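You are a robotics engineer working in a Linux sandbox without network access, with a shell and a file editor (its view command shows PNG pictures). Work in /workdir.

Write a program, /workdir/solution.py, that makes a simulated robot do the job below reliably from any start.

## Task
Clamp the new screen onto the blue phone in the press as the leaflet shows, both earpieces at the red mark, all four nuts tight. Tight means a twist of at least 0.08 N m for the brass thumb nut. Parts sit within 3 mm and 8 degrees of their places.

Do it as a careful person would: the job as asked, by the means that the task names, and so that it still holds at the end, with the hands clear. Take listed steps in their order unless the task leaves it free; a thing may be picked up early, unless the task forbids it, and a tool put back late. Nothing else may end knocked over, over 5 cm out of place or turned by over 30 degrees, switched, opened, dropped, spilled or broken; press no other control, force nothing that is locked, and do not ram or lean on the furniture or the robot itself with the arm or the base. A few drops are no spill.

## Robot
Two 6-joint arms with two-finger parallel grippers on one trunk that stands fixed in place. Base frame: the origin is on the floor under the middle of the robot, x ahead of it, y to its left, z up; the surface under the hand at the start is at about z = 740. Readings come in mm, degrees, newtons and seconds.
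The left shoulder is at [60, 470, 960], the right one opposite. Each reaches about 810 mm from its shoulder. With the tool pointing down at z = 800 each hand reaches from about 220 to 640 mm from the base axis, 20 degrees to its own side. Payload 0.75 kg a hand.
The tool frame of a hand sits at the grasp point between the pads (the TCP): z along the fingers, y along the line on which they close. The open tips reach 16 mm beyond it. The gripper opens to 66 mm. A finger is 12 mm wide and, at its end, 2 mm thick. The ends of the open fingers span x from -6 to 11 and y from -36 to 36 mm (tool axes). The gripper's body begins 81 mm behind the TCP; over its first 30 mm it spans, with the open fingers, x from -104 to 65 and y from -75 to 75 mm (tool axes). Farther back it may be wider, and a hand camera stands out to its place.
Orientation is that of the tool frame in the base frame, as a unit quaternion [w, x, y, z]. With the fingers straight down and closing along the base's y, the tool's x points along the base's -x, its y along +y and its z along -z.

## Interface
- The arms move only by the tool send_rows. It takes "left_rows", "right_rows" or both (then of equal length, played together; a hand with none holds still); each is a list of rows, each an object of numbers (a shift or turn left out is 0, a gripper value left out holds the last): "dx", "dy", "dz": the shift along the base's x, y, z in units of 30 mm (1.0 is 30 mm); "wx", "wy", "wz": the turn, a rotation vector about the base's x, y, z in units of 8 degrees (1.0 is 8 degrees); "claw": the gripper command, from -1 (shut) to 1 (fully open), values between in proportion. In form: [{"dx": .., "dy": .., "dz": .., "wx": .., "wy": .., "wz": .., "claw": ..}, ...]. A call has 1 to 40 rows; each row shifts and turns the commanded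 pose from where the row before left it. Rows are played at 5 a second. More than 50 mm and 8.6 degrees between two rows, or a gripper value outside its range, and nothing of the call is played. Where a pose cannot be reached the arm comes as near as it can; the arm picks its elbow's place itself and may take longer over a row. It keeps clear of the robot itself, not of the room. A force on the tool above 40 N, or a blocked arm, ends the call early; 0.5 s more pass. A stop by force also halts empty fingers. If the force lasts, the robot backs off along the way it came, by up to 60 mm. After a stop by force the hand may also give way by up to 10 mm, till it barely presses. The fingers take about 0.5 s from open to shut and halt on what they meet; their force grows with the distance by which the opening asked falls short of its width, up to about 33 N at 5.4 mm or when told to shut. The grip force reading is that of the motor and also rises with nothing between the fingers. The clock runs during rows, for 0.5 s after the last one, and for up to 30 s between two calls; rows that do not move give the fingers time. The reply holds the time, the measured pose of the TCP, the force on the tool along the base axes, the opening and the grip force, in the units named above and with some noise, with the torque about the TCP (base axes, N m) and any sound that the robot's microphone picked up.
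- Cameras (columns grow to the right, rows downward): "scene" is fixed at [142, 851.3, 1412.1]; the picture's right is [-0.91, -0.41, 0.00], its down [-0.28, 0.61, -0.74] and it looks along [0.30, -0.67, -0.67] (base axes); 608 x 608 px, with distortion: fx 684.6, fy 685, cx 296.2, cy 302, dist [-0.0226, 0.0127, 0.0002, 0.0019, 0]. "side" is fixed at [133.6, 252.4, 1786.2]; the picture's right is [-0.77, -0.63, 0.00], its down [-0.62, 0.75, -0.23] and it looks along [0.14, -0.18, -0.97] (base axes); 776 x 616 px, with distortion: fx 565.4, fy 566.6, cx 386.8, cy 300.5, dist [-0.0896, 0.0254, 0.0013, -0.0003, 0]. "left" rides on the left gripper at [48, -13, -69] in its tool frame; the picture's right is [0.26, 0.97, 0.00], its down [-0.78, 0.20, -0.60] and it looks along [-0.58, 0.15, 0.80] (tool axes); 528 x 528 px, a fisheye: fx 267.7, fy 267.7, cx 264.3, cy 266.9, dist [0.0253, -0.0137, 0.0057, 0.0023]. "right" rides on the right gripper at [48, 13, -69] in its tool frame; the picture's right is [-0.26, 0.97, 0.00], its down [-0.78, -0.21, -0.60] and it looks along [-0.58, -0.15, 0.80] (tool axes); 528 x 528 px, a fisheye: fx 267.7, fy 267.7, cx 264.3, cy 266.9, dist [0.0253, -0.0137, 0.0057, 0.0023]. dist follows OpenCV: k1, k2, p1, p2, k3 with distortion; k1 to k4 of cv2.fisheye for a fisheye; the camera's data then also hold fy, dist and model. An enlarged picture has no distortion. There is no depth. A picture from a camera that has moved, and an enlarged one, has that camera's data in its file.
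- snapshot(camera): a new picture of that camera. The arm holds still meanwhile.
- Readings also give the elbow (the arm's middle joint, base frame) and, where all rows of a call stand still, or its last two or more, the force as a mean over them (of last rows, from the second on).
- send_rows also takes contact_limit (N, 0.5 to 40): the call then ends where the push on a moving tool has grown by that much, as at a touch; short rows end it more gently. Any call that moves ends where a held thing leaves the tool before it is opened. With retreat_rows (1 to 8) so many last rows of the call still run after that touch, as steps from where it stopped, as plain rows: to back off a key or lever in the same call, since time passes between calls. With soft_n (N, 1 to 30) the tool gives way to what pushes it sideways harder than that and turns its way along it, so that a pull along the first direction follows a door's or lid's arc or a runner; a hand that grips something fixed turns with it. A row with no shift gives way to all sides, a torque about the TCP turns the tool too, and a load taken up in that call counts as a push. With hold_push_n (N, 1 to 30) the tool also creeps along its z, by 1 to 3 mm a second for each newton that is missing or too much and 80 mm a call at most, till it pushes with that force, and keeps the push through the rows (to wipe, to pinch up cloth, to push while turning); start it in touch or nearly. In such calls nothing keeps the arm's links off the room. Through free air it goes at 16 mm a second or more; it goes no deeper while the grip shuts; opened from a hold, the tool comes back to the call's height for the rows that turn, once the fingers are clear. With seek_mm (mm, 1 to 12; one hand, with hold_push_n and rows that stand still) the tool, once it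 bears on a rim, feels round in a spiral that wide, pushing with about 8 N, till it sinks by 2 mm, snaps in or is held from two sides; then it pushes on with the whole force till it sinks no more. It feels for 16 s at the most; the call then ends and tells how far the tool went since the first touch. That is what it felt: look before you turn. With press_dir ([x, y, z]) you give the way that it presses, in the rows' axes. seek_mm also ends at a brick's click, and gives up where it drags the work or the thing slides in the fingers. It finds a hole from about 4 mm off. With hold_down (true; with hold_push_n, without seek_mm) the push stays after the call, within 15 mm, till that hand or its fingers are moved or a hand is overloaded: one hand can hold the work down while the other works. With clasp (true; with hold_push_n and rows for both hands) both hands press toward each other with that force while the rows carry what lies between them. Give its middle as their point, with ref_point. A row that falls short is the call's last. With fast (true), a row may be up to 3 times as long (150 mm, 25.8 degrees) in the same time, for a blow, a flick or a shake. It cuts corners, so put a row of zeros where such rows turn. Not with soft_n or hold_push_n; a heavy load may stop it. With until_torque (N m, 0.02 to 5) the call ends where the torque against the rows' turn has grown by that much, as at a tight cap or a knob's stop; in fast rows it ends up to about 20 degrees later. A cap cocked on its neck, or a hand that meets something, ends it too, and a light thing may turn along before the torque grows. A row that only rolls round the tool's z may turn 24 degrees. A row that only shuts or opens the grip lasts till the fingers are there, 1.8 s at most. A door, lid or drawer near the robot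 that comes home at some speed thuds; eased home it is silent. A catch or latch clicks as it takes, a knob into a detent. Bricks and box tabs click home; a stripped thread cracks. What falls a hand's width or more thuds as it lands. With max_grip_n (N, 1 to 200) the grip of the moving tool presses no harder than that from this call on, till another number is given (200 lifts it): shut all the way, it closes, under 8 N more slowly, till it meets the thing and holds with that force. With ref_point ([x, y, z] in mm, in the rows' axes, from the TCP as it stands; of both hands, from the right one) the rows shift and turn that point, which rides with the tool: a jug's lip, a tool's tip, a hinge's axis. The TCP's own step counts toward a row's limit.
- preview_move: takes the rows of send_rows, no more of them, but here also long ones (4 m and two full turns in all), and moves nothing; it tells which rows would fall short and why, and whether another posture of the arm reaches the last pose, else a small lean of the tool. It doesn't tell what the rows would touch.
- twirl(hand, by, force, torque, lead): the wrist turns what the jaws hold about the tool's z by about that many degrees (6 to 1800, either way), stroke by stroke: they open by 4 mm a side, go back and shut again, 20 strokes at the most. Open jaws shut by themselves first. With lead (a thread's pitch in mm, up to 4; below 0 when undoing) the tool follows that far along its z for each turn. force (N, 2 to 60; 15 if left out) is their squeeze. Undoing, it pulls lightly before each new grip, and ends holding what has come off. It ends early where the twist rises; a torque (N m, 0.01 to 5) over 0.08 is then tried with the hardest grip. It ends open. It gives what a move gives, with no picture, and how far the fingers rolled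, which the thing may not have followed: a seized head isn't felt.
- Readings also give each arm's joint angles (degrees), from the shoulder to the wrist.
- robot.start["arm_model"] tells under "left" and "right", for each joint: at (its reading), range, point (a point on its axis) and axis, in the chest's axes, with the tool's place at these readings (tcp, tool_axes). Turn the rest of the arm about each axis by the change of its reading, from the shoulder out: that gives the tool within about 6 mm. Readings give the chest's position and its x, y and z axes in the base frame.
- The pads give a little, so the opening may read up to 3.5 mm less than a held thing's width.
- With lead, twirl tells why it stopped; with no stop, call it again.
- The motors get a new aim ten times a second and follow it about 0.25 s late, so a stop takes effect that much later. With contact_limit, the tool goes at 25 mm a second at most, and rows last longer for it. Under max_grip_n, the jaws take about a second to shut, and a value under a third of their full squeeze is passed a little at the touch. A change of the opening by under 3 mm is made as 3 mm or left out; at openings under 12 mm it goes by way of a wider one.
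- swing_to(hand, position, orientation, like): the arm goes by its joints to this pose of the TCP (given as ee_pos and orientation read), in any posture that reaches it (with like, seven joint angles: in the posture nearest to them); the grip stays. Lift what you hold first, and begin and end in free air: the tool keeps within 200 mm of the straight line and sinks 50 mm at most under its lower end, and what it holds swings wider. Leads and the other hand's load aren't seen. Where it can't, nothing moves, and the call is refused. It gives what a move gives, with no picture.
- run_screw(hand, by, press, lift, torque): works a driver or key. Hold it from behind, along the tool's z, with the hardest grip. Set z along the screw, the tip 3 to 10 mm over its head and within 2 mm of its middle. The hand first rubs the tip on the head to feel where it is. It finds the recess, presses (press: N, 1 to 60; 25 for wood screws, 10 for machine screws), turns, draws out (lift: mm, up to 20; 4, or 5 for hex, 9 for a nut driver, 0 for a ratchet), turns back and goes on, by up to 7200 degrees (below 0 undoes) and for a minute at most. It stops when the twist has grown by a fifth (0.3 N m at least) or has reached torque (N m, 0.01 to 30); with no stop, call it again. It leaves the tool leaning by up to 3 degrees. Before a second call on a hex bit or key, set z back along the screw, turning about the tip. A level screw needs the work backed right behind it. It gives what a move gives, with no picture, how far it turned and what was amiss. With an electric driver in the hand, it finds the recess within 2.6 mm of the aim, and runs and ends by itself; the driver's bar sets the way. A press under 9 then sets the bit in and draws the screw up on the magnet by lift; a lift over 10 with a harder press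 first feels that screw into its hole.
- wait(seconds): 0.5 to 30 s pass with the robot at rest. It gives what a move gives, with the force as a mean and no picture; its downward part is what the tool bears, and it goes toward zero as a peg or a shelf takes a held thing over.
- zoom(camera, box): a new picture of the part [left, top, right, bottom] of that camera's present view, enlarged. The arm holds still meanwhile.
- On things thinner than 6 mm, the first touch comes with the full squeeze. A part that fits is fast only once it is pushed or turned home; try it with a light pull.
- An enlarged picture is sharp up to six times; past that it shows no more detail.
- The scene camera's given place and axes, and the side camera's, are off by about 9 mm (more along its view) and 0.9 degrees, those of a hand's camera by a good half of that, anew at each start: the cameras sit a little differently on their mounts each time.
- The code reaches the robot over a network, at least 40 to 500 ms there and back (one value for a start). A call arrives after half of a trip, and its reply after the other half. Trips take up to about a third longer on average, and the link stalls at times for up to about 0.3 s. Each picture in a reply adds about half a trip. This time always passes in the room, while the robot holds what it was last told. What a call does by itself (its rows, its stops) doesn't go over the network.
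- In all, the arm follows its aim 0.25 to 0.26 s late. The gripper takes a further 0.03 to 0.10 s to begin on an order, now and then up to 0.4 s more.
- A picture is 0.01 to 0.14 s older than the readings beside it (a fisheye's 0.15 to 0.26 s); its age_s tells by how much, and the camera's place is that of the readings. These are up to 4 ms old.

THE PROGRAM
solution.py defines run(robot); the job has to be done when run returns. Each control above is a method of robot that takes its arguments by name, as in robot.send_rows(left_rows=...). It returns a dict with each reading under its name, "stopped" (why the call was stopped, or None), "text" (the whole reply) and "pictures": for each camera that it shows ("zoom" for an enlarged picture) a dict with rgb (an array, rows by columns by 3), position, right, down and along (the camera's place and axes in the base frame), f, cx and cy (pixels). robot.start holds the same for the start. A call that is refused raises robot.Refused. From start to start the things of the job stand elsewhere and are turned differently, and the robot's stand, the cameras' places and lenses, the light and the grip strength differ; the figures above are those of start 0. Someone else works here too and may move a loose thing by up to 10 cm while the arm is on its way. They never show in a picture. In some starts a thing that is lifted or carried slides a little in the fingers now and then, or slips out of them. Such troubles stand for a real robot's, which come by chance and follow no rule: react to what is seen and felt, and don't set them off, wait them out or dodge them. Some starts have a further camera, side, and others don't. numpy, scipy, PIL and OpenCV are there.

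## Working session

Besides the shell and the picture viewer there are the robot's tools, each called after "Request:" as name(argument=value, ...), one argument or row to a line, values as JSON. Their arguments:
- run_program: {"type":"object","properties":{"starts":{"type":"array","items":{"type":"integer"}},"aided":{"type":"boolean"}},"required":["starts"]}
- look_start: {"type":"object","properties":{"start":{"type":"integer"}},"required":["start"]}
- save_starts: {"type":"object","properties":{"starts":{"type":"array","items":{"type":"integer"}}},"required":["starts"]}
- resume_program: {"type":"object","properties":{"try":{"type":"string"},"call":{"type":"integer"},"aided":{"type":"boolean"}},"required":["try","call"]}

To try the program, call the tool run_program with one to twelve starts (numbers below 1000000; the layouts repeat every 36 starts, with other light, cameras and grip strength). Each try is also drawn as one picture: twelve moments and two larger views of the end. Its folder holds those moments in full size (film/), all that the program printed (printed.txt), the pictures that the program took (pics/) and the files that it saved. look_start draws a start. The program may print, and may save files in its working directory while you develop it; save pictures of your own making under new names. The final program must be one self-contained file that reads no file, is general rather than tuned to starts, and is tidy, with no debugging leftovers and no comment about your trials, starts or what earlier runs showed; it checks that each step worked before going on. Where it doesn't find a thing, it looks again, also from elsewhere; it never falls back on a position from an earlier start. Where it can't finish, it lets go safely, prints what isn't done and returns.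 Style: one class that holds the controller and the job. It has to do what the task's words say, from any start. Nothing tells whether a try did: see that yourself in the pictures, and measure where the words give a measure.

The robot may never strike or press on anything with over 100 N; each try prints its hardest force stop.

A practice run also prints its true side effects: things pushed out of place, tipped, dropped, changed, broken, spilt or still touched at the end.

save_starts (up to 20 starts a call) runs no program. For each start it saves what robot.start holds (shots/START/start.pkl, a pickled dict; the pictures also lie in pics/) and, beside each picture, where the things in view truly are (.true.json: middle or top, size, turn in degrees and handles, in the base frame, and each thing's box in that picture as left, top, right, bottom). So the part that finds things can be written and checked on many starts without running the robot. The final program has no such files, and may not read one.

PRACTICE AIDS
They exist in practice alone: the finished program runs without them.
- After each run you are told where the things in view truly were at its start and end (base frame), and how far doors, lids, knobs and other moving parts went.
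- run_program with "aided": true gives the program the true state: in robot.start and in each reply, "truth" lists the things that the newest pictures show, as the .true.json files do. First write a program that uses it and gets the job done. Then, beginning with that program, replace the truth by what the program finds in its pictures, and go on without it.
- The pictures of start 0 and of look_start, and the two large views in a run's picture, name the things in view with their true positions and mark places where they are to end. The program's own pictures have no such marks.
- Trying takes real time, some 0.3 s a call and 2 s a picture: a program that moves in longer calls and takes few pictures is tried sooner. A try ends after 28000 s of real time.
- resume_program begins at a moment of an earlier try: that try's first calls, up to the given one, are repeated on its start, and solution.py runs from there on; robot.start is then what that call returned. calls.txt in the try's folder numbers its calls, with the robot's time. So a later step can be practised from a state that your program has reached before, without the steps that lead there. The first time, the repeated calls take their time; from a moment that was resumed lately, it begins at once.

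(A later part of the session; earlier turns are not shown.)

View /tmp/b.png

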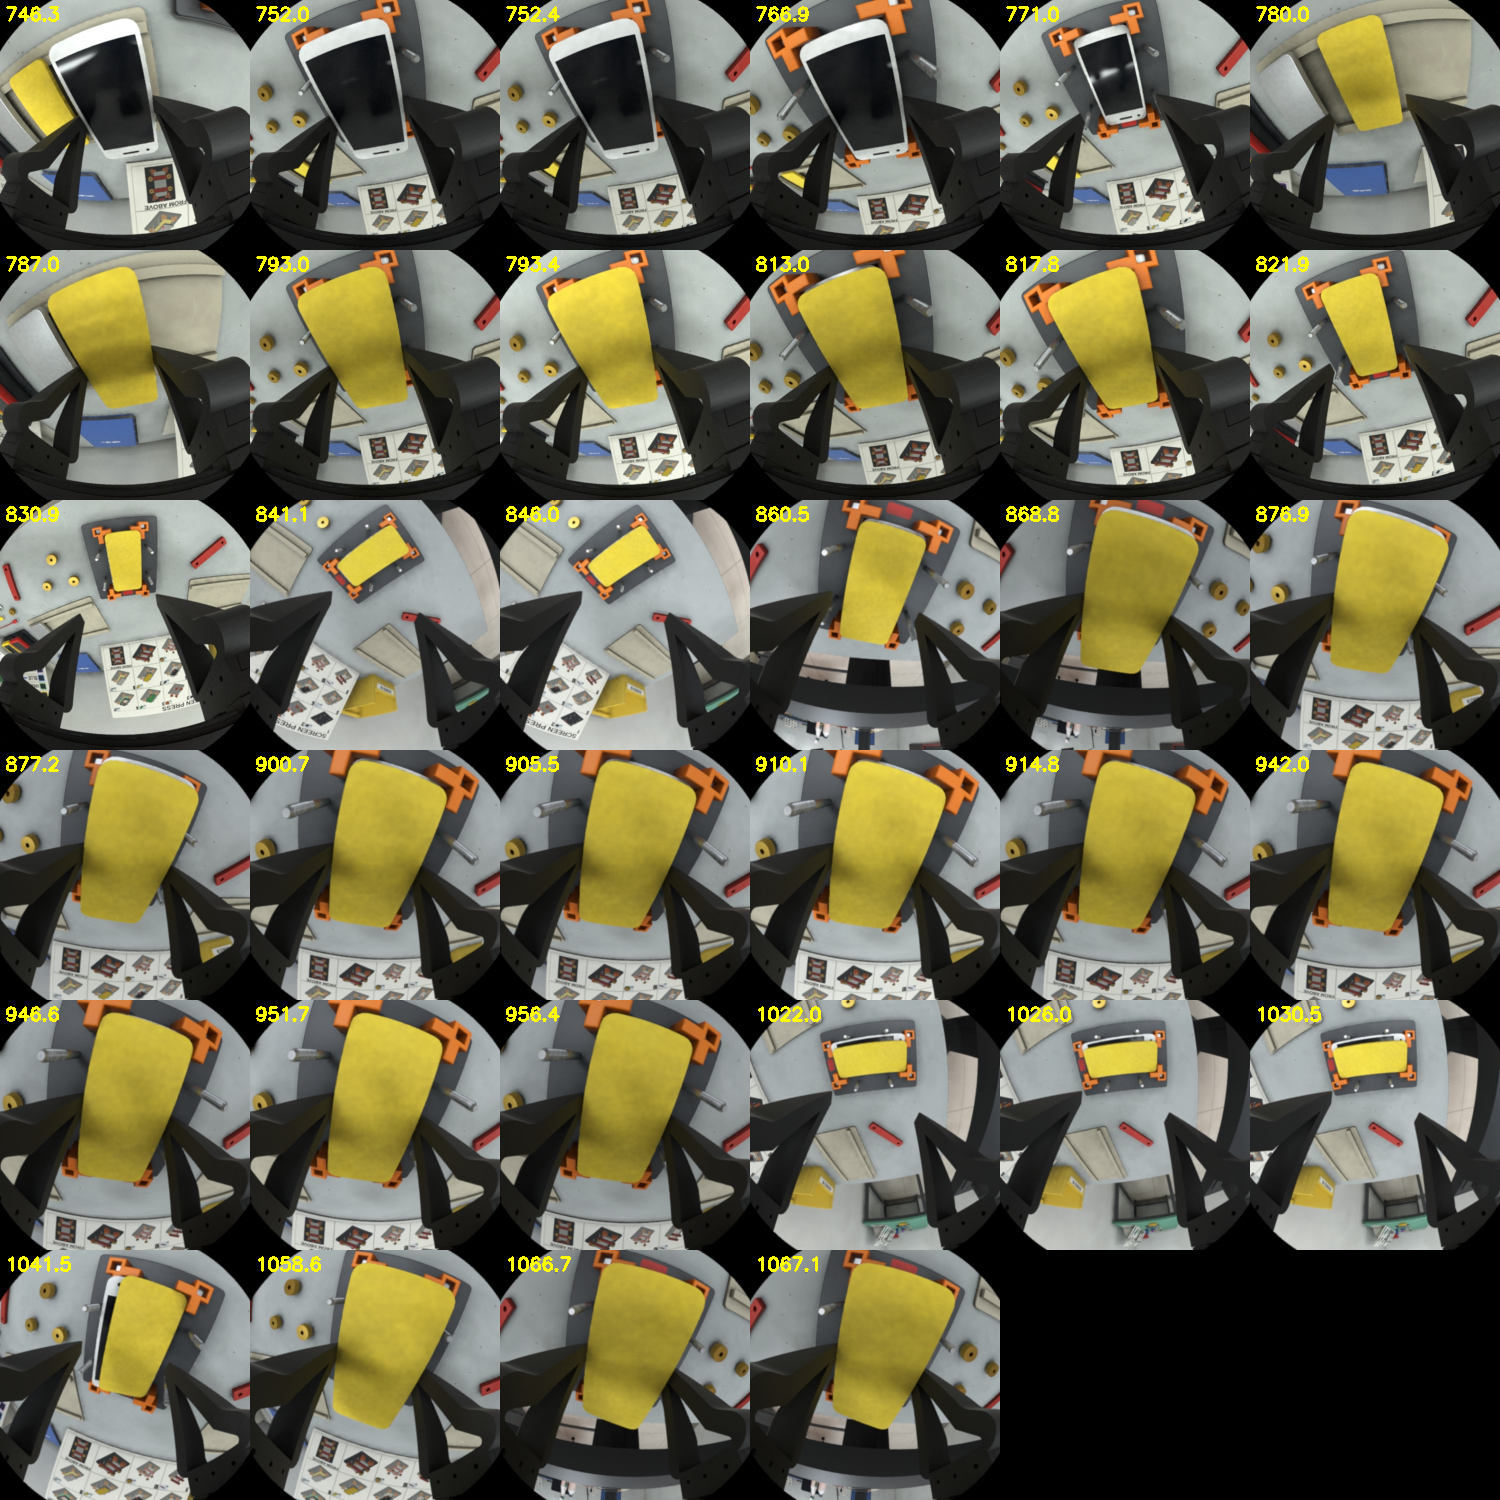

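View /tmp/a.png

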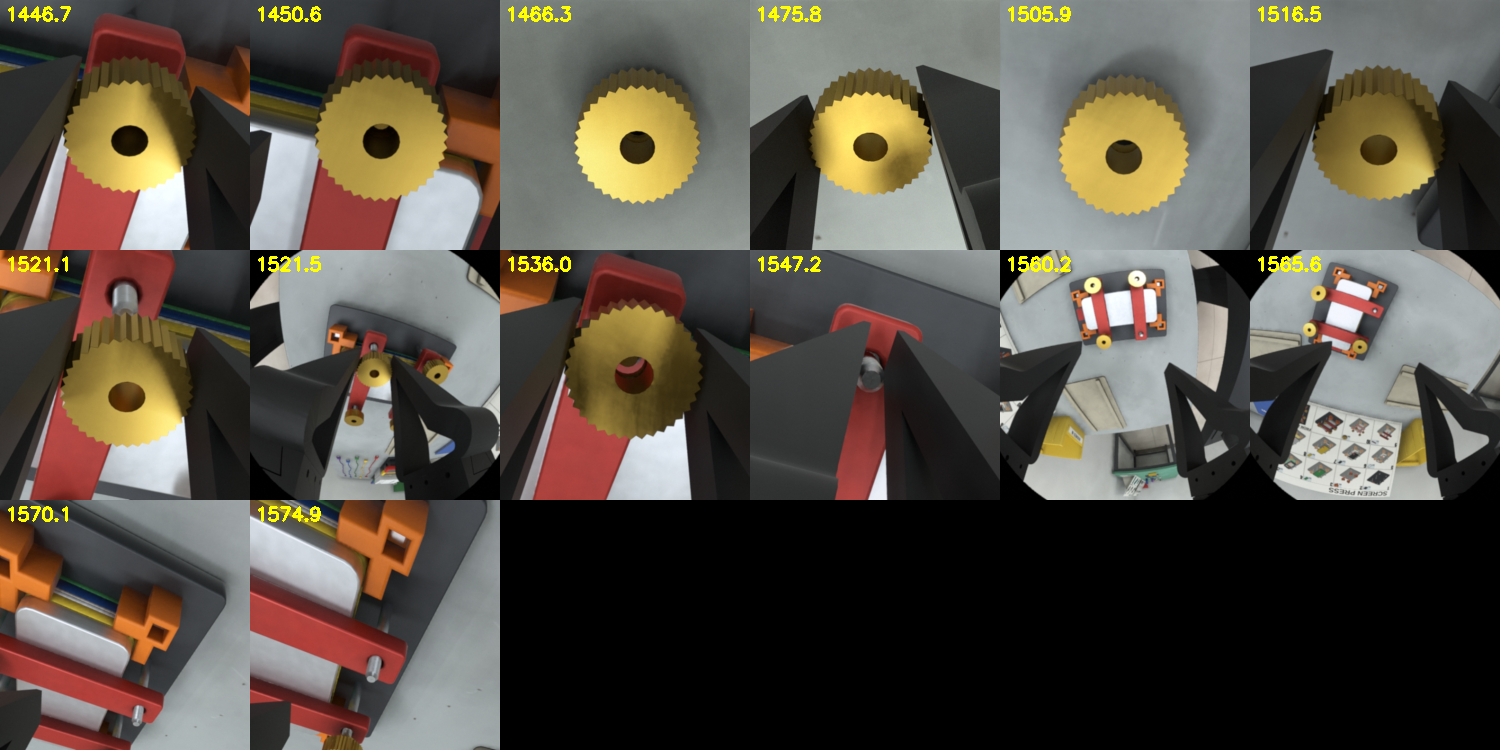

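```bash
cd /workdir; ls; wc -l src/*.py; cat src/a_head.py
```

```text
dev
fallback_058.py
fallback_064.py
pics
runs
shots
solution.py
src
src_049
src_051
src_052
src_054
src_055
src_056
src_058
src_063
src_064
start0
  728 src/a_head.py
  207 src/b_control.py
  131 src/c_look.py
  126 src/d_find.py
  231 src/e_plan.py
  250 src/f_handle.py
  203 src/g_job.py
 1876 total
"""Clamp a new screen onto a phone in a screen press, with two arms and their hand cameras.

Lengths are in mm and angles in degrees; poses are 4 x 4 matrices in the base frame unless
said otherwise. A part's frame lies in the middle of its underside, the press's in the middle
of its top face, with x toward the red mark.
"""
from collections import Counter
from contextlib import suppress
from functools import cache, partial
from itertools import islice, pairwise, product, takewhile

import cv2
import numpy as np
from scipy.optimize import least_squares
from scipy.spatial import ConvexHull
from scipy.spatial.transform import Rotation


class Trouble(Exception):
    """A step has not worked."""


class Record:
    """A bundle of named values."""

    def __init__(self, **values):
        self.__dict__.update(values)


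# ---------------------------------------------------------------------- rigid motions

def turn(x=0.0, y=0.0, z=0.0):
    """The pose that turns by this rotation vector."""
    pose = np.eye(4)
    pose[:3, :3] = cv2.Rodrigues(np.radians([x, y, z]))[0]
    return pose


def shift(x=0.0, y=0.0, z=0.0):
    pose = np.eye(4)
    pose[:3, 3] = x, y, z
    return pose


def inv(pose):
    back = np.eye(4)
    back[:3, :3] = pose[:3, :3].T
    back[:3, 3] = -pose[:3, :3].T @ pose[:3, 3]
    return back


def carry(pose, points):
    return np.asarray(points, float) @ pose[:3, :3].T + pose[:3, 3]


def twist(pose):
    """Shift and rotation vector of a pose."""
    return np.r_[pose[:3, 3], Rotation.from_matrix(pose[:3, :3]).as_rotvec(degrees=True)]


def untwist(vector):
    return shift(*vector[:3]) @ turn(*vector[3:])


def gap(start, end):
    """Shift and turn along the base axes that take one pose to another."""
    return np.r_[end[:3, 3] - start[:3, 3], twist(end @ inv(start))[3:]]


def unit(vector):
    return vector / np.maximum(np.linalg.norm(vector, axis=-1, keepdims=True), 1e-9)


def heading(pose):
    return np.degrees(np.arctan2(pose[1, 0], pose[0, 0]))


def tilt(pose):
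    return np.degrees(np.arccos(np.clip(pose[2, 2], -1, 1)))


def level(x, y, z, yaw=0.0):
    return shift(x, y, z) @ turn(z=yaw)


def rotation(pose):
    return shift(*-pose[:3, 3]) @ pose


def apart(a, b):
    """Distance between two poses, seen from above."""
    return np.hypot(*(a[:2, 3] - b[:2, 3]))


def wrap(angle, period=360):
    return (angle + period / 2) % period - period / 2


# ---------------------------------------------------------------------- shapes

# Tints weigh the four channels of a balanced image: red, green, blue and brass.
BRIGHT = np.array([1.0, 1, 1, 0]) / 3
DARK = -BRIGHT
STEEL = BRIGHT.copy()
RED = np.array([1.0, -1, 0, 0])
GREEN = np.array([-0.5, 1, -0.5, 0])
BLUE = np.array([-1.0, 0, 1, 0])
WARM = -BLUE
YELLOW = np.array([0.5, 0.5, -1, 0])
SILVER = 0.6 * BRIGHT + BLUE
BRASS = np.array([0.0, 0, 0, 1])


def rect(hx, hy, radius=0.0, at=(0, 0)):
    if not radius:
        return np.array([(hx, hy), (-hx, hy), (-hx, -hy), (hx, -hy)], float) + at
    arc = np.radians(np.linspace(0, 90, 6))
    return np.vstack([corner + radius * np.c_[np.cos(arc + k * np.pi / 2), np.sin(arc + k * np.pi / 2)]
                      for k, corner in enumerate(rect(hx - radius, hy - radius))]) + at


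def box(x0, x1, y0, y1):
    return rect((x1 - x0) / 2, (y1 - y0) / 2, at=((x0 + x1) / 2, (y0 + y1) / 2))


def disc(radius, at=(0, 0), count=20):
    arc = np.arange(count) * 2 * np.pi / count
    return radius * np.c_[np.cos(arc), np.sin(arc)] + at


def layers(*rings):
    return np.vstack([np.c_[ring, np.full(len(ring), z)] for ring, z in rings])


def prism(ring, bottom, top):
    return layers((ring, bottom), (ring, top))


def solid(points, tint=None, weight=1.0, floor=-1e9, step=2.0, opaque=True, glossy=False):
    """A convex body. It stands out by its tint, or by darkness too if glossy; its outline counts above floor."""
    hull = ConvexHull(points)
    edges = [(*np.delete(face, k), f, g) for f, face in enumerate(hull.simplices)
             for k, g in enumerate(hull.neighbors[f]) if f < g]
    return Record(points=points, middle=points.mean(0), faces=hull.equations, edges=np.array(edges),
                  planes=np.unique(hull.equations.round(6), axis=0),
                  tint=tint, weight=weight, floor=floor, step=step, opaque=opaque, glossy=glossy)


def mark(ring, z, tint, weight=1.0, step=2.0):
    """A patch of colour or the mouth of a hole."""
    return solid(prism(ring, z, z + 0.02), tint, weight, step=step, opaque=False)


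def silhouette(body, eye):
    """Points on a body's outline as seen from eye, with the directions along it and out of it."""
    front = body.faces[:, :3] @ eye + body.faces[:, 3] > 0
    edges = body.edges[front[body.edges[:, 2]] != front[body.edges[:, 3]]]
    a, b = body.points[edges[:, 0]], body.points[edges[:, 1]]
    ends = np.cumsum(np.linalg.norm(b - a, axis=1))
    run = np.arange(body.step / 2, ends[-1] if len(ends) else 0, body.step)
    k = np.searchsorted(ends, run)
    along = unit(b - a)[k]
    points = b[k] - along * (ends[k] - run)[:, None]
    out = unit(np.cross(along, points - eye))
    out *= np.sign(((points - body.middle) * out).sum(1))[:, None]
    keep = points[:, 2] > body.floor
    return points[keep], along[keep], out[keep]


def pierced(body, eye, points, reach=1.0):
    """Which sight lines from eye to the points meet the body."""
    start = body.planes[:, :3] @ eye + body.planes[:, 3]
    rate = (points - eye) @ body.planes[:, :3].T
    share = -start / np.where(np.abs(rate) < 1e-9, 1e-9, rate)
    enter = np.where(rate < 0, share, 0).max(1)
    leave = np.where(rate >= 0, share, reach).min(1)
    return enter < np.minimum(leave, reach)


def outline(shape, pose, others=()):
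    """The visible outline of a shape at a pose in the camera's frame, among other shapes."""
    eye = inv(pose)[:3, 3]
    parts = [(k, *silhouette(body, eye)) for k, body in enumerate(shape) if body.tint is not None]
    owner = np.concatenate([np.full(len(part[1]), part[0]) for part in parts])
    points, along, out = (np.vstack([part[i] for part in parts]) for i in (1, 2, 3))
    hidden = np.zeros(len(points), bool)
    for k, body in enumerate(shape):
        if body.opaque:
            hit = pierced(body, eye, points + 0.05 * out, 0.998)
            alike = np.array([other.tint is body.tint for other in shape])[owner] & (owner != k)
            for side in (0.05, 1.0) if alike.any() else ():
                hit |= alike & pierced(body, eye, points + side * out, 9.0)
            hidden |= hit & (owner != k)
    for other, where in others:
        across = inv(where) @ pose
        for body, side in product(other, (-1.0, 1.5)):
            if body.opaque:
                hidden |= pierced(body, carry(across, eye), carry(across, points + side * out), 0.995)
    owner = owner[~hidden]
    tints = np.array([np.zeros(4) if body.tint is None else body.tint for body in shape])
    return Record(points=points[~hidden], along=along[~hidden], out=out[~hidden], tint=tints[owner],
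                  weight=np.array([body.weight for body in shape])[owner],
                  glossy=np.array([body.glossy for body in shape])[owner])


# ---------------------------------------------------------------------- pictures

SPANS = 9, 6, 4, 3, 2, 1.2, 0.8, 0.6


def project(pic, points):
    """Pixels of points in the camera's frame, for a fisheye picture or an enlarged one."""
    x, y, z = np.moveaxis(points, -1, 0)
    if pic.get('model') == 'fisheye':
        radius = np.hypot(x, y)
        angle = np.arctan2(radius, z)
        gain = angle * np.polyval(np.r_[pic['dist'][::-1], 1], angle * angle) / np.maximum(radius, 1e-9)
    else:
        gain = 1 / np.maximum(z, 1e-3)
    return np.stack([pic['cx'] + pic['f'] * gain * x, pic['cy'] + pic.get('fy', pic['f']) * gain * y], -1) - 0.5


def in_picture(pic, pixels, margin=4):
    rows, columns = pic['rgb'].shape[:2]
    inside = ((pixels > margin) & (pixels < [columns - 1 - margin, rows - 1 - margin])).all(-1)
    if pic.get('model') == 'fisheye':
        inside &= np.hypot(pixels[..., 0] - pic['cx'], pixels[..., 1] - pic['cy']) < 1.1 * pic['f'] - margin
    return inside


def sample(image, pixels):
    pixels = np.clip(pixels, -9, 9999).astype(np.float32)
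    return cv2.remap(image, pixels[..., 0], pixels[..., 1], cv2.INTER_LINEAR, borderMode=cv2.BORDER_REPLICATE)


def colour_cast(pic):
    """The tint that a camera gives the grey table."""
    colours = pic['rgb'][20:200, 100:430].reshape(-1, 3).astype(float)
    bright = colours.mean(1)
    grey = (bright > 0.8 * np.percentile(bright, 60)) & (np.ptp(colours, axis=1) < 0.22 * bright) & (bright < 235)
    cast = np.median(colours[grey], 0) if grey.sum() > 100 else np.ones(3)
    return cast / cast.mean()


def balance(pic, cast):
    """Add the picture's image, in which the table is about 1 in every colour; brass is yellow or glints."""
    image = cv2.GaussianBlur(pic['rgb'].astype(np.float32), (0, 0), 0.7) / np.float32(cast)
    image /= max(np.percentile(image[::4, ::4].mean(2), 75), 60)
    pic['image'] = np.dstack([image, np.maximum(image @ np.float32(YELLOW[:3]), image.mean(2) - 0.85)])
    return pic


def find_edges(pic, rim, pose, span):
    """For each point of an outline, the nearest edge of the right tint within span."""
    def pixels(points):
        return project(pic, carry(pose, points))

    centre = pixels(rim.points)
    slope = np.stack([pixels(rim.points + 0.01 * axis) - centre for axis in np.eye(3)], -1) / 0.01
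    tangent = unit(np.einsum('nij,nj->ni', slope, rim.along))
    normal = tangent[:, ::-1] * [1, -1]
    lever = np.einsum('ni,nij->nj', normal, slope)
    scale = (lever * rim.out).sum(1)
    normal, lever, scale = normal * np.sign(scale)[:, None], lever * np.sign(scale)[:, None], np.abs(scale)
    reach = np.clip(span * scale, 2.0, 45.0)[:, None]
    run = np.arange(-np.ceil(reach.max()) - 2, np.ceil(reach.max()) + 2.1, 0.5)
    line = centre[:, None] + normal[:, None] * run[:, None]
    profile = sum(sample(pic['image'], line + side * tangent[:, None]) for side in (-1, 0, 1)) / 3
    change = np.pad(profile[:, :-4] - profile[:, 4:], ((0, 0), (2, 2), (0, 0)))
    fall = np.maximum(np.einsum('nsc,nc->ns', change, rim.tint), 0.7 * rim.glossy[:, None] * (change @ DARK))
    peak = (fall >= np.roll(fall, 1, 1)) & (fall > np.roll(fall, -1, 1)) & in_picture(pic, line)
    merit = fall * peak * (1 - 0.7 * (run / reach) ** 2) * (np.abs(run) <= reach)
    n, k = np.arange(len(merit)), np.clip(merit.argmax(1), 3, len(run) - 4)
    before, top, after = fall[n, k - 1], fall[n, k], fall[n, k + 1]
    miss = run[k] + 0.25 * np.clip((before - after) / np.minimum(before - 2 * top + after, -1e-6), -1, 1)
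    seen = in_picture(pic, centre)
    strength = np.clip((merit[n, k] - 0.02) / 0.08, 0, 1) * seen
    return miss, np.c_[lever, np.radians(np.cross(rim.points, lever))], scale, strength, seen


def fit(pic, shape, guess, prior, others, spans):
    """Fit a shape's outline to a picture, from a guess with this prior weight; poses are in the camera's frame."""
    pose = guess
    for span in spans:
        rim = outline(shape, pose, others)
        if len(rim.points) < 8:
            return Record(pose=guess, info=prior, hits=0.0, share=0.0)
        miss, rows, scale, strength, seen = find_edges(pic, rim, pose, span)
        base = strength * rim.weight / (0.25 + (0.25 * scale) ** 2)
        away, step = twist(inv(guess) @ pose), np.zeros(6)
        for width in (1.0, 0.7, 0.5, 0.35, 0.35):
            weight = base / (1 + ((miss - rows @ step) / np.maximum(width * span * scale, 0.5)) ** 2) ** 2
            info = (rows.T * weight) @ rows + prior
            step = np.linalg.solve(info, (rows.T * weight) @ miss - prior @ away)
        pose = pose @ untwist(step)
    hits = (strength * (np.abs(miss - rows @ step) < np.maximum(0.9, 0.5 * scale))).sum()
    return Record(pose=pose, info=info, hits=hits, share=hits / max(seen.sum(), 1))


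def top_view(pic, camera, points):
    """The picture's colours at a grid of points in the base frame; blank where it does not show them."""
    pixels = project(pic, carry(inv(camera), points))
    return sample(pic['image'], pixels) * in_picture(pic, pixels)[..., None]


def coloured(image, colour):
    """Where an image lies within a colour's ranges of hue, saturation and value."""
    hsv = cv2.cvtColor(image[..., :3].copy(), cv2.COLOR_RGB2HSV)
    hsv[..., 0] = (hsv[..., 0] + 60) % 360 - 60
    return cv2.inRange(hsv, *np.array(colour, float).T) > 0


def level_grid(middle, height, reach, step):
    run = np.arange(-reach, reach, step)
    return np.stack(np.broadcast_arrays(middle[0] + run[:, None], middle[1] + run, height), -1)


def shadow(shape, pose, eye, grid):
    """The cells of a level grid that a shape hides from an eye."""
    cells = np.zeros(grid.shape[:2], np.uint8)
    for body in shape:
        rays = carry(pose, body.points) - eye
        points = (eye + rays * (grid[0, 0, 2] - eye[2]) / rays[:, 2:] - grid[0, 0]) / (grid[1, 0, 0] - grid[0, 0, 0])
        cv2.fillConvexPoly(cells, cv2.convexHull(np.int32(np.rint(points[:, 1::-1]))), 1)
    return cells


def patches_of(pic, camera, kind, grid, others):
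    """Where a small part's colour shows in a level grid, apart from the others that are known."""
    patch = np.float32(coloured(top_view(pic, camera, grid), kind.colour))
    for other in others:
        patch *= 1 - shadow(other.kind.shape, other.pose, camera[:3, 3], grid)
    return patch


def peaks(scores, count, spacing):
    """The best cells of a map of scores."""
    while scores.max() > 0.4 and count:
        i, j = np.unravel_index(scores.argmax(), scores.shape)
        yield scores[i, j], (i, j)
        cv2.circle(scores, (int(j), int(i)), spacing, 0, -1)
        count -= 1


def blobs(pic, camera, kind, others):
    """Poses on the table where a patch of a small part's colour and size shows, with their scores."""
    grid = level_grid(camera[:2, 3], TABLE + kind.height / 2, 290, 2)
    radius = np.hypot(*np.mgrid[-34:35:2, -34:35:2])
    inside, around = radius < 8, (radius > 28) & (radius < 34)
    patch = patches_of(pic, camera, kind, grid, others)
    scores = cv2.filter2D(patch, -1, inside / inside.sum() - 2 * around / around.sum())
    return [(score, level(*grid[cell][:2], TABLE) @ resting(kind, np.eye(4))) for score, cell in peaks(scores, 3, 10)]


def match(pic, camera, kind, point, others):
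    """For each way that a small part can lie, its poses near a point that best cover a patch of its colour."""
    grid, eye = level_grid(point, point[2], 45, 0.5), camera[:3, 3]
    patch = patches_of(pic, camera, kind, grid, others)
< truncated lines 386-467 >
...ist[:, 2], waist[:, 1], waist[:, 1], sign * fore[:, 2], rolled[:, 1],
                     sign * pose[:3, 2]])
    levers = pose[:3, 3] - [shoulder, shoulder, elbow, wrist, wrist, wrist]
    return pose, np.vstack([np.radians(np.cross(axes, levers)).T, axes.T])


def joints_for(side, pose):
    """Joint angles for a pose of the tool; an elbow angle of 0 says that it is out of reach."""
    wrist = pose[:3, 3] - HAND * pose[:3, 2] - SHOULDER[side]
    upper, span = np.linalg.norm(UPPER_ARM), np.linalg.norm(wrist)
    if span > upper + FOREARM - 0.01:
        return np.zeros(6)
    crank = np.arctan2(UPPER_ARM[0], UPPER_ARM[2])
    waist, shoulder, elbow = np.degrees([
        np.arctan2(wrist[1], wrist[0]),
        np.arccos(wrist[2] / span) - np.arccos((upper ** 2 + span ** 2 - FOREARM ** 2) / (2 * upper * span)) - crank,
        np.pi - np.arccos((upper ** 2 + FOREARM ** 2 - span ** 2) / (2 * upper * FOREARM)) + crank])
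    rest = inv(turn(z=waist) @ turn(y=shoulder + elbow)) @ pose
    swivel, pitch, roll = np.degrees([np.arctan2(rest[1, 2], rest[0, 2]), np.arccos(np.clip(rest[2, 2], -1, 1)),
                                      np.arctan2(rest[2, 1], -rest[2, 0])])
    return np.array([SIDE[side] * waist, shoulder, elbow, SIDE[side] * swivel, pitch, SIDE[side] * roll])


def pointing(direction, yaw=0.0):
    """The tool's orientation when it leans from straight down, turned by yaw, to this direction."""
    axis = np.cross([0, 0, -1], unit(direction))
    return turn(*unit(axis) * np.degrees(np.arccos(-unit(direction)[2]))) @ turn(z=yaw) @ DOWN


def grip_at(x, y, z, yaw=0.0, lean=0.0, bank=0.0):
    """The tool's pose that has the point between its fingertips at x, y, z."""
    return level(x, y, z, yaw) @ turn(x=bank) @ turn(y=lean) @ DOWN @ inv(TIPS)


def finger(opening, sign):
    """A finger's cross sections in the tool's frame."""
    return [(box(x0, x1, inner + opening / 2, outer + opening / 2) * [1, sign], z)
            for x0, x1, inner, outer, z in ((-2, 8.5, 0, 2, TIP), (-29, 31, 4, 28, -48), (-31, 31, 5, 29, -64))]


@cache
def hand_points(opening):
    """Points all over the lower side of the fingers, the gripper's body and the camera."""
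    points = []
    for sign in (-1, 1):
        for (a, za), (b, zb) in pairwise(finger(opening, sign)):
            for share in np.linspace(0, 1, int((za - zb) / 3) + 2):
                ring, part = a + share * (b - a), np.linspace(0, 1, 10, endpoint=False)[:, None, None]
                ring = (ring + part * (np.roll(ring, 1, 0) - ring)).reshape(-1, 2)
                points.append(layers((ring, za + share * (zb - za))))
    for x0, x1, width, z in ((-37, 37, 76, -73), (37, 68, 25, -66), (-104, -37, 28, -90)):
        points.append(layers((np.array(list(product(np.linspace(x0, x1, 12), np.linspace(-width, width, 21)))), z)))
    return np.vstack(points)


# ---------------------------------------------------------------------- the job's things

TABLE = 740.0
PRESS_TOP = TABLE + 13.7
RAIL_TOP = TABLE + 12.5
LEDGES = TABLE, RAIL_TOP, RAIL_TOP + 25, RAIL_TOP + 42
CORNERS = [(1, -1), (1, 1), (-1, -1), (-1, 1)]
PEG, PEG_TOP = np.array([70, 37.5]), 13.5
POST, POST_TOP = np.array([30, 44.0]), 51.6
THREAD_START, THREAD_END, PITCH = 48.0, 42.0, 1.0
TEETH, TIGHT = 36, 0.08
FLAT = rect(61.5, 29, 8.3)
GYRATION = 80.0


def flat(thickness, tint, *marks):
    return [solid(prism(FLAT, 0, thickness), tint, floor=thickness - 0.5), *marks]


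def sort(name, count, height, width, symmetry, shape, patches, rest=TABLE):
    """A sort of thing: the jaws span its width, its symmetry is the turn that leaves it the same,
    and its patches are colours, each with points on its top that have it."""
    return Record(**locals(), points=np.vstack([body.points for body in shape]), whole=shape, rests=[])


def resting(kind, orientation):
    """The pose in which a thing that is turned so lies on a level top, about the origin."""
    points = carry(orientation, kind.points)
    return shift(*-points[:, :2].mean(0), -points[:, 2].min()) @ orientation


def may_tumble(kind, colour, whole, orientations):
    """Give a small part the shape by which it is known any way up, and the other ways in which it can lie."""
    kind.colour, kind.whole = colour, whole
    kind.points = np.vstack([body.points for body in whole])
    kind.rests = [np.eye(4), *(resting(kind, orientation) for orientation in orientations)]


def tumbled(kind, pose):
    return kind is BAR_ON_EDGE or bool(kind.rests) and tilt(pose) > 30


def centroid(kind, pose):
    return carry(pose, kind.points).mean(0)


def underside(kind, pose):
    return carry(pose, kind.points)[:, 2].min()


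def shape_at(kind, pose):
    return kind.whole if tumbled(kind, pose) else kind.shape


BLACK = (-60, 300), (0, 0.5), (0.05, 0.62)
GREY = (-60, 300), (0, 0.22), (0.6, 9)
LIGHT = (-60, 300), (0, 1), (0.45, 9)
SCARLET = (-20, 13), (0.4, 1), (0.4, 9)
ORANGE = (12, 40), (0.5, 1), (0.4, 9)
GOLD = (36, 70), (0.25, 1), (0.4, 9)
BRONZE = (30, 70), (0.28, 1), (0.2, 9)
GRASS = (100, 170), (0.25, 1), (0.4, 9)
NAVY = (195, 240), (0.12, 1), (0.3, 9)
BARE = (-60, 300), (0, 0.07), (0.55, 1.35)
BORDER, MIDDLE = rect(59.5, 27, 6.3)[::2], disc(1, count=8) * [36, 18]

PRESS = sort('press', 1, 0, 6, 360, [
    solid(layers((rect(87, 67, 4), 0), (rect(88, 68, 5), -1), (rect(88, 68, 5), -12)), DARK, floor=-2, step=3),
    mark(rect(6, 12, 2, (78, 0)), 0.2, RED),
    *(solid(layers((rect(3, 3, at=PEG * c), PEG_TOP), (rect(4, 4, at=PEG * c), PEG_TOP - 1)), STEEL, 0.5, step=1)
      for c in CORNERS),
    *(solid(layers((disc(2, POST * c), POST_TOP), (disc(3, POST * c), POST_TOP - 1), (disc(3, POST * c), 0)),
            STEEL, 0.5, floor=32, step=1) for c in CORNERS)],
    [(BLACK, np.vstack([rect(78, 58), rect(10, 58)])), (SCARLET, rect(1, 5, at=(78, 0)))], PRESS_TOP)
STOP_BLOCKS = [prism(ring, 0, 24) for ring in (rect(7.9, 7.9), box(0, 21.9, -0.9, 7.9), box(-0.9, 7.9, 0, 21.9))]
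STOP = sort('corner stop', 4, 24, 30, 360, [
    *(solid(block, WARM, floor=5, step=1) for block in STOP_BLOCKS),
    mark(rect(4.35, 4.35), 24, BLUE, 0.5, step=1)],
    [(ORANGE, np.array([(12, 3.5), (18, 3.5), (3.5, 12), (3.5, 18)]))])
BAR = sort('clamp bar', 2, 10, 20, 180, [
    solid(prism(rect(56, 10, 3), 0, 10), RED, floor=3),
    *(mark(disc(3.75, (end, 0)), 10, -RED, step=1) for end in (-44, 44))],
    [(SCARLET, np.vstack([rect(32, 5), rect(10, 5)]))])
BAR_ON_EDGE = sort(BAR.name, 2, 20, 10, 180, [solid(prism(rect(56, 5), 0, 20), RED, floor=5)],
                   [(SCARLET, np.vstack([rect(45, 2), rect(15, 2)]))])
NUT = sort('thumb nut', 4, 14, 23.5, 0, [
    solid(prism(disc(11.7, count=36), 0, 14), BRASS, floor=4, step=1),
    mark(disc(3.1), 14, DARK, step=0.7)],
    [(LIGHT, disc(8, count=8))])
may_tumble(STOP, ((12, 40), (0.45, 1), (0.2, 9)),
           [*(solid(block, WARM, step=1) for block in STOP_BLOCKS),
            *(mark(rect(4.35, 4.35), z, BLUE, 0.5, step=1) for z in (-0.02, 24))],
           [turn(y=90) @ turn(z=-face) for face in (0, 45, 153.4, 180)])
may_tumble(NUT, BRONZE,
           [solid(prism(disc(11.7, count=36), 4, 14), BRASS, step=1), solid(prism(disc(6.6), 0, 4), BRASS, step=1),
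            *(mark(disc(3.1), z, DARK, step=0.5) for z in (-0.02, 14))],
           [turn(y=angle) for angle in (38, 90, 180)])
GREEN_PAD = sort('green pad', 1, 3, 58, 180, flat(3, GREEN), [(GRASS, MIDDLE)], RAIL_TOP)
PHONE = sort('phone', 1, 8, 58, 360, flat(8, BLUE, mark(box(8, 18, -21, 21), 7.6, RED, 0.2)),
             [(NAVY, BORDER), (GREY, rect(15, 15, at=(-20, 0)))], RAIL_TOP)
BEZEL = sort('bezel', 1, 2, 58, 180, flat(2, BRIGHT, mark(rect(52, 24, 2), 2, DARK, 0.3)), [(GREY, BORDER)], RAIL_TOP)
SCREEN = sort('screen', 1, 3, 58, 360, flat(3, BRIGHT, mark(box(-50.7, 43, -26, 26), 3, DARK, 0.5),
                                            mark(rect(1.7, 9, 1.5, (54, 0)), 3, DARK, 0.5, step=1)),
              [(BLACK, MIDDLE), (GREY, rect(56, 18))], RAIL_TOP)
YELLOW_PAD = sort('yellow pad', 1, 6, 58, 180, flat(6, YELLOW), [(GOLD, MIDDLE)], RAIL_TOP)
PLATE = sort('pressure plate', 1, 10, 58, 180,
             [solid(layers((rect(60.8, 28.3, 7.6), 10), (FLAT, 9.3), (FLAT, 0)), SILVER, floor=9, glossy=True)],
             [(GREY, MIDDLE)], RAIL_TOP)
FLATS = [GREEN_PAD, PHONE, BEZEL, SCREEN, YELLOW_PAD, PLATE]
PARTS = [STOP, BAR, NUT, GREEN_PAD, YELLOW_PAD, PHONE, SCREEN, BEZEL, PLATE]
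TRAY = sort('tray', 6, 0, 0, 180, [solid(prism(rect(80, 42), -12.5, -8)),
                                   *(solid(prism(rect(8, 42, at=(x, 0)), -8, 0)) for x in (-52, 52))], [], RAIL_TOP)
LOOKOUTS = [(460, 60), (460, -60), (380, 160), (380, -160), (560, 0)]
CELL = 5.0
GRID = np.stack(np.broadcast_arrays(np.arange(0, 800, CELL)[:, None], np.arange(-600, 600, CELL), TABLE), -1)


def footprint(kind, pose, margin=0.0):
    """The cells of the table's grid that a thing covers, with a margin round it."""
    points = carry(pose, kind.points)[:, None, :2] + disc(margin, count=8)
    cells = (points.reshape(-1, 2) - GRID[0, 0, :2])[:, ::-1] / CELL
    return cv2.fillConvexPoly(np.zeros(GRID.shape[:2], np.uint8), cv2.convexHull(np.int32(16 * cells)), 1, shift=4) > 0


def covered(things, margin=0.0):
    return np.any([footprint(thing.kind, thing.pose, margin) for thing in things], axis=0)


def inland(area):
    """How far each cell of the grid lies inside an area."""
    return CELL * cv2.distanceTransform(np.uint8(area), cv2.DIST_L2, 3)


def places(kind):
    """Where things of a kind are let go, in the press's frame; each place is a list of equally good poses."""
    if kind is STOP:
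        return [[level(*PEG * corner, 0, yaw)] for corner, yaw in zip(CORNERS, (90, 180, 0, -90))]
    below, across = list(takewhile(lambda other: other.name != kind.name, [*FLATS, BAR])), kind.name == BAR.name
    height = THREAD_START if kind is NUT else max(3, sum(other.height for other in below) - (len(below) > 1))
    spots = POST * CORNERS if kind is NUT else [(POST[0], 0), (-POST[0], 0)] if across else [(0, 0)]
    yaws = range(90 * across, 360, kind.symmetry or 60)
    return [[level(*spot, height, yaw) for yaw in yaws] for spot in spots]


def grip_on(kind, x, y, z, yaw, lean, bank=0, skew=0):
    """A way to hold a thing: the tool's pose in its frame, before and after the jaws set it square, and a cost."""
    lift = 5 * abs(np.sin(np.radians(lean))) + 0.2 * abs(bank)
    return Record(pose=grip_at(x, y, z + lift, yaw + skew, lean, bank), laid=grip_at(x, y, z + lift, yaw, lean),
                  point=np.array([x, y, 0]), tips=z, lean=np.hypot(lean, bank), style=(z, yaw, lean, bank, skew),
                  cost=abs(lean) + 3 * np.hypot(bank, skew) + 0.4 * abs(x) + 3 * max(0, z - kind.height + 8.5))


def grips(kind):
    """The usual ways to hold a kind of thing.

    The press is held by a post, a nut on the tool's axis, and a flat part
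    best where the fingers pass between the posts.
    """
    found = []
    for lean in LEANS:
        if kind is PRESS:
            ways = [(*post, 3, yaw) for post, yaw in product(POST * CORNERS, range(0, 360, 45))]
        elif kind is STOP:
            ways = [(3.5, 7, 7, 0), (3.5, 7, 7, 180), (7, 3.5, 7, 90), (7, 3.5, 7, 270)]
        elif kind is NUT:
            ways = [(*spot, 3, 30 * k) for k, spot in enumerate(disc(-TIPS[0, 3], count=12))]
        elif kind.name == BAR.name:
            ways = product((0, -25, 25) if kind is BAR_ON_EDGE else [0], [0], [kind.height - 8], (0, 180))
        else:
            x, y, z = carry(places(kind)[0][0] @ grip_at(0, 0, 1, 0, lean), hand_points(WIDEST)).T
            low, deep = x[(z < POST_TOP) & (np.abs(np.abs(y) - POST[1]) < 4)], max(kind.height - 9.5, -6.5)
            ways = [(x * np.cos(np.radians(yaw)), 0, z, yaw) for x, z, yaw in
                    product((-28, -14, 0, 14, 28, -(low.min() + low.max()) / 2), {deep, max(deep, 0)}, (0, 180))]
        banks = (0, -10, 10) if kind.name == BAR.name else [0]
        found += [grip_on(kind, *way, lean, bank) for way, bank in product(ways, banks)]
    return found


@cache
def outer_grips(kind):
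    """Ways to hold a long part off its middle, for where it is hemmed in."""
    offsets = [shift(x, y) for x, y in ((-20, 0), (20, 0), (0, -2), (0, 2)) if kind in (BAR, *FLATS)]
    return [Record(pose=offset @ grip.pose, laid=offset @ grip.laid, tips=grip.tips, style=(*grip.style, k),
                   cost=grip.cost + 40) for k, offset in enumerate(offsets) for grip in kind.grips if grip.lean < 25]


@cache
def far_grips(kind):
    """Ways to hold a part that is almost out of reach: leaning far, askew, and a long one near its end."""
    ways = {(*grip.point[:2], *grip.style[:2]) for grip in kind.grips}
    if kind in (BAR, *FLATS):
        ways = {(x, 0, max(z, 0), yaw) for _, _, z, yaw in ways for x in (-46, -36, 36, 46)}
    slants = product([0], (0, -7, 7)) if kind in FLATS else product((0, -10, 10), range(-20, 21, 10))
    return [grip_on(kind, *way, lean, *slant)
            for way, lean, slant in product(sorted(ways), (-49, -42, -35, 35, 42, 49), slants)]


def turning_grips(kind, pose):
    """Ways to hold a tumbled part, with the jaws level and square to its axis.

    Each has a rest: how the part can be laid, nearest to upright, by leaning the tool otherwise.
    A bar is laid at such a slant that it tips over.
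    """
    if kind is BAR_ON_EDGE:
        yield from (Record(**vars(grip), rest=resting(kind, turn(x=38))) for grip in kind.grips)
        return
    along = np.degrees(np.arctan2(pose[1, 2], pose[0, 2]))
    for yaw, lean, z in product(along + np.arange(0, 360, 30 if tilt(pose) > 160 else 180), LEANS, (6, 10)):
        turned = turn(z=-yaw) @ rotation(pose)
        points, tipped = carry(turned, kind.points), np.degrees(np.arctan2(turned[0, 2], turned[2, 2]))
        x, y, _ = (points.min(0) + points.max(0)) / 2
        tool = inv(turned) @ grip_at(x - lean / 20, y, points[:, 2].min() + z, 0, lean)
        tip = next(tip for tip in (0, 90, -90, 180) if abs(wrap(lean - tipped + tip)) < LEANS[-1] + 14)
        wanted = wrap(lean - tipped + tip)
        later = np.clip(wanted, LEANS[0], LEANS[-1])
        yield Record(pose=tool, laid=tool, tips=0, style=(z, round(yaw / 30) % 12, lean),
                     cost=max(abs(lean), abs(later)) + 2 * abs(wanted - later) + abs(tip) + 15 * (z - 6),
                     rest=resting(kind, turn(y=later - lean) @ turned))


def tow(pose, hitch, pull):
    """The poses that the press slides through when it is pulled at a point."""
    path, count = [pose], int(np.linalg.norm(pull) / 8) + 1
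    for _ in range(count):
        arm, step = path[-1][:3, :3] @ hitch, np.r_[pull, 0] / count
        swing = np.degrees((arm[0] * step[1] - arm[1] * step[0]) / (arm @ arm + GYRATION ** 2))
        path.append(level(*path[-1][:3, 3] + arm + step, heading(path[-1]) + swing) @ shift(*-hitch))
    return path


for part in PRESS, BAR_ON_EDGE, *PARTS:
    part.grips = grips(part)
```

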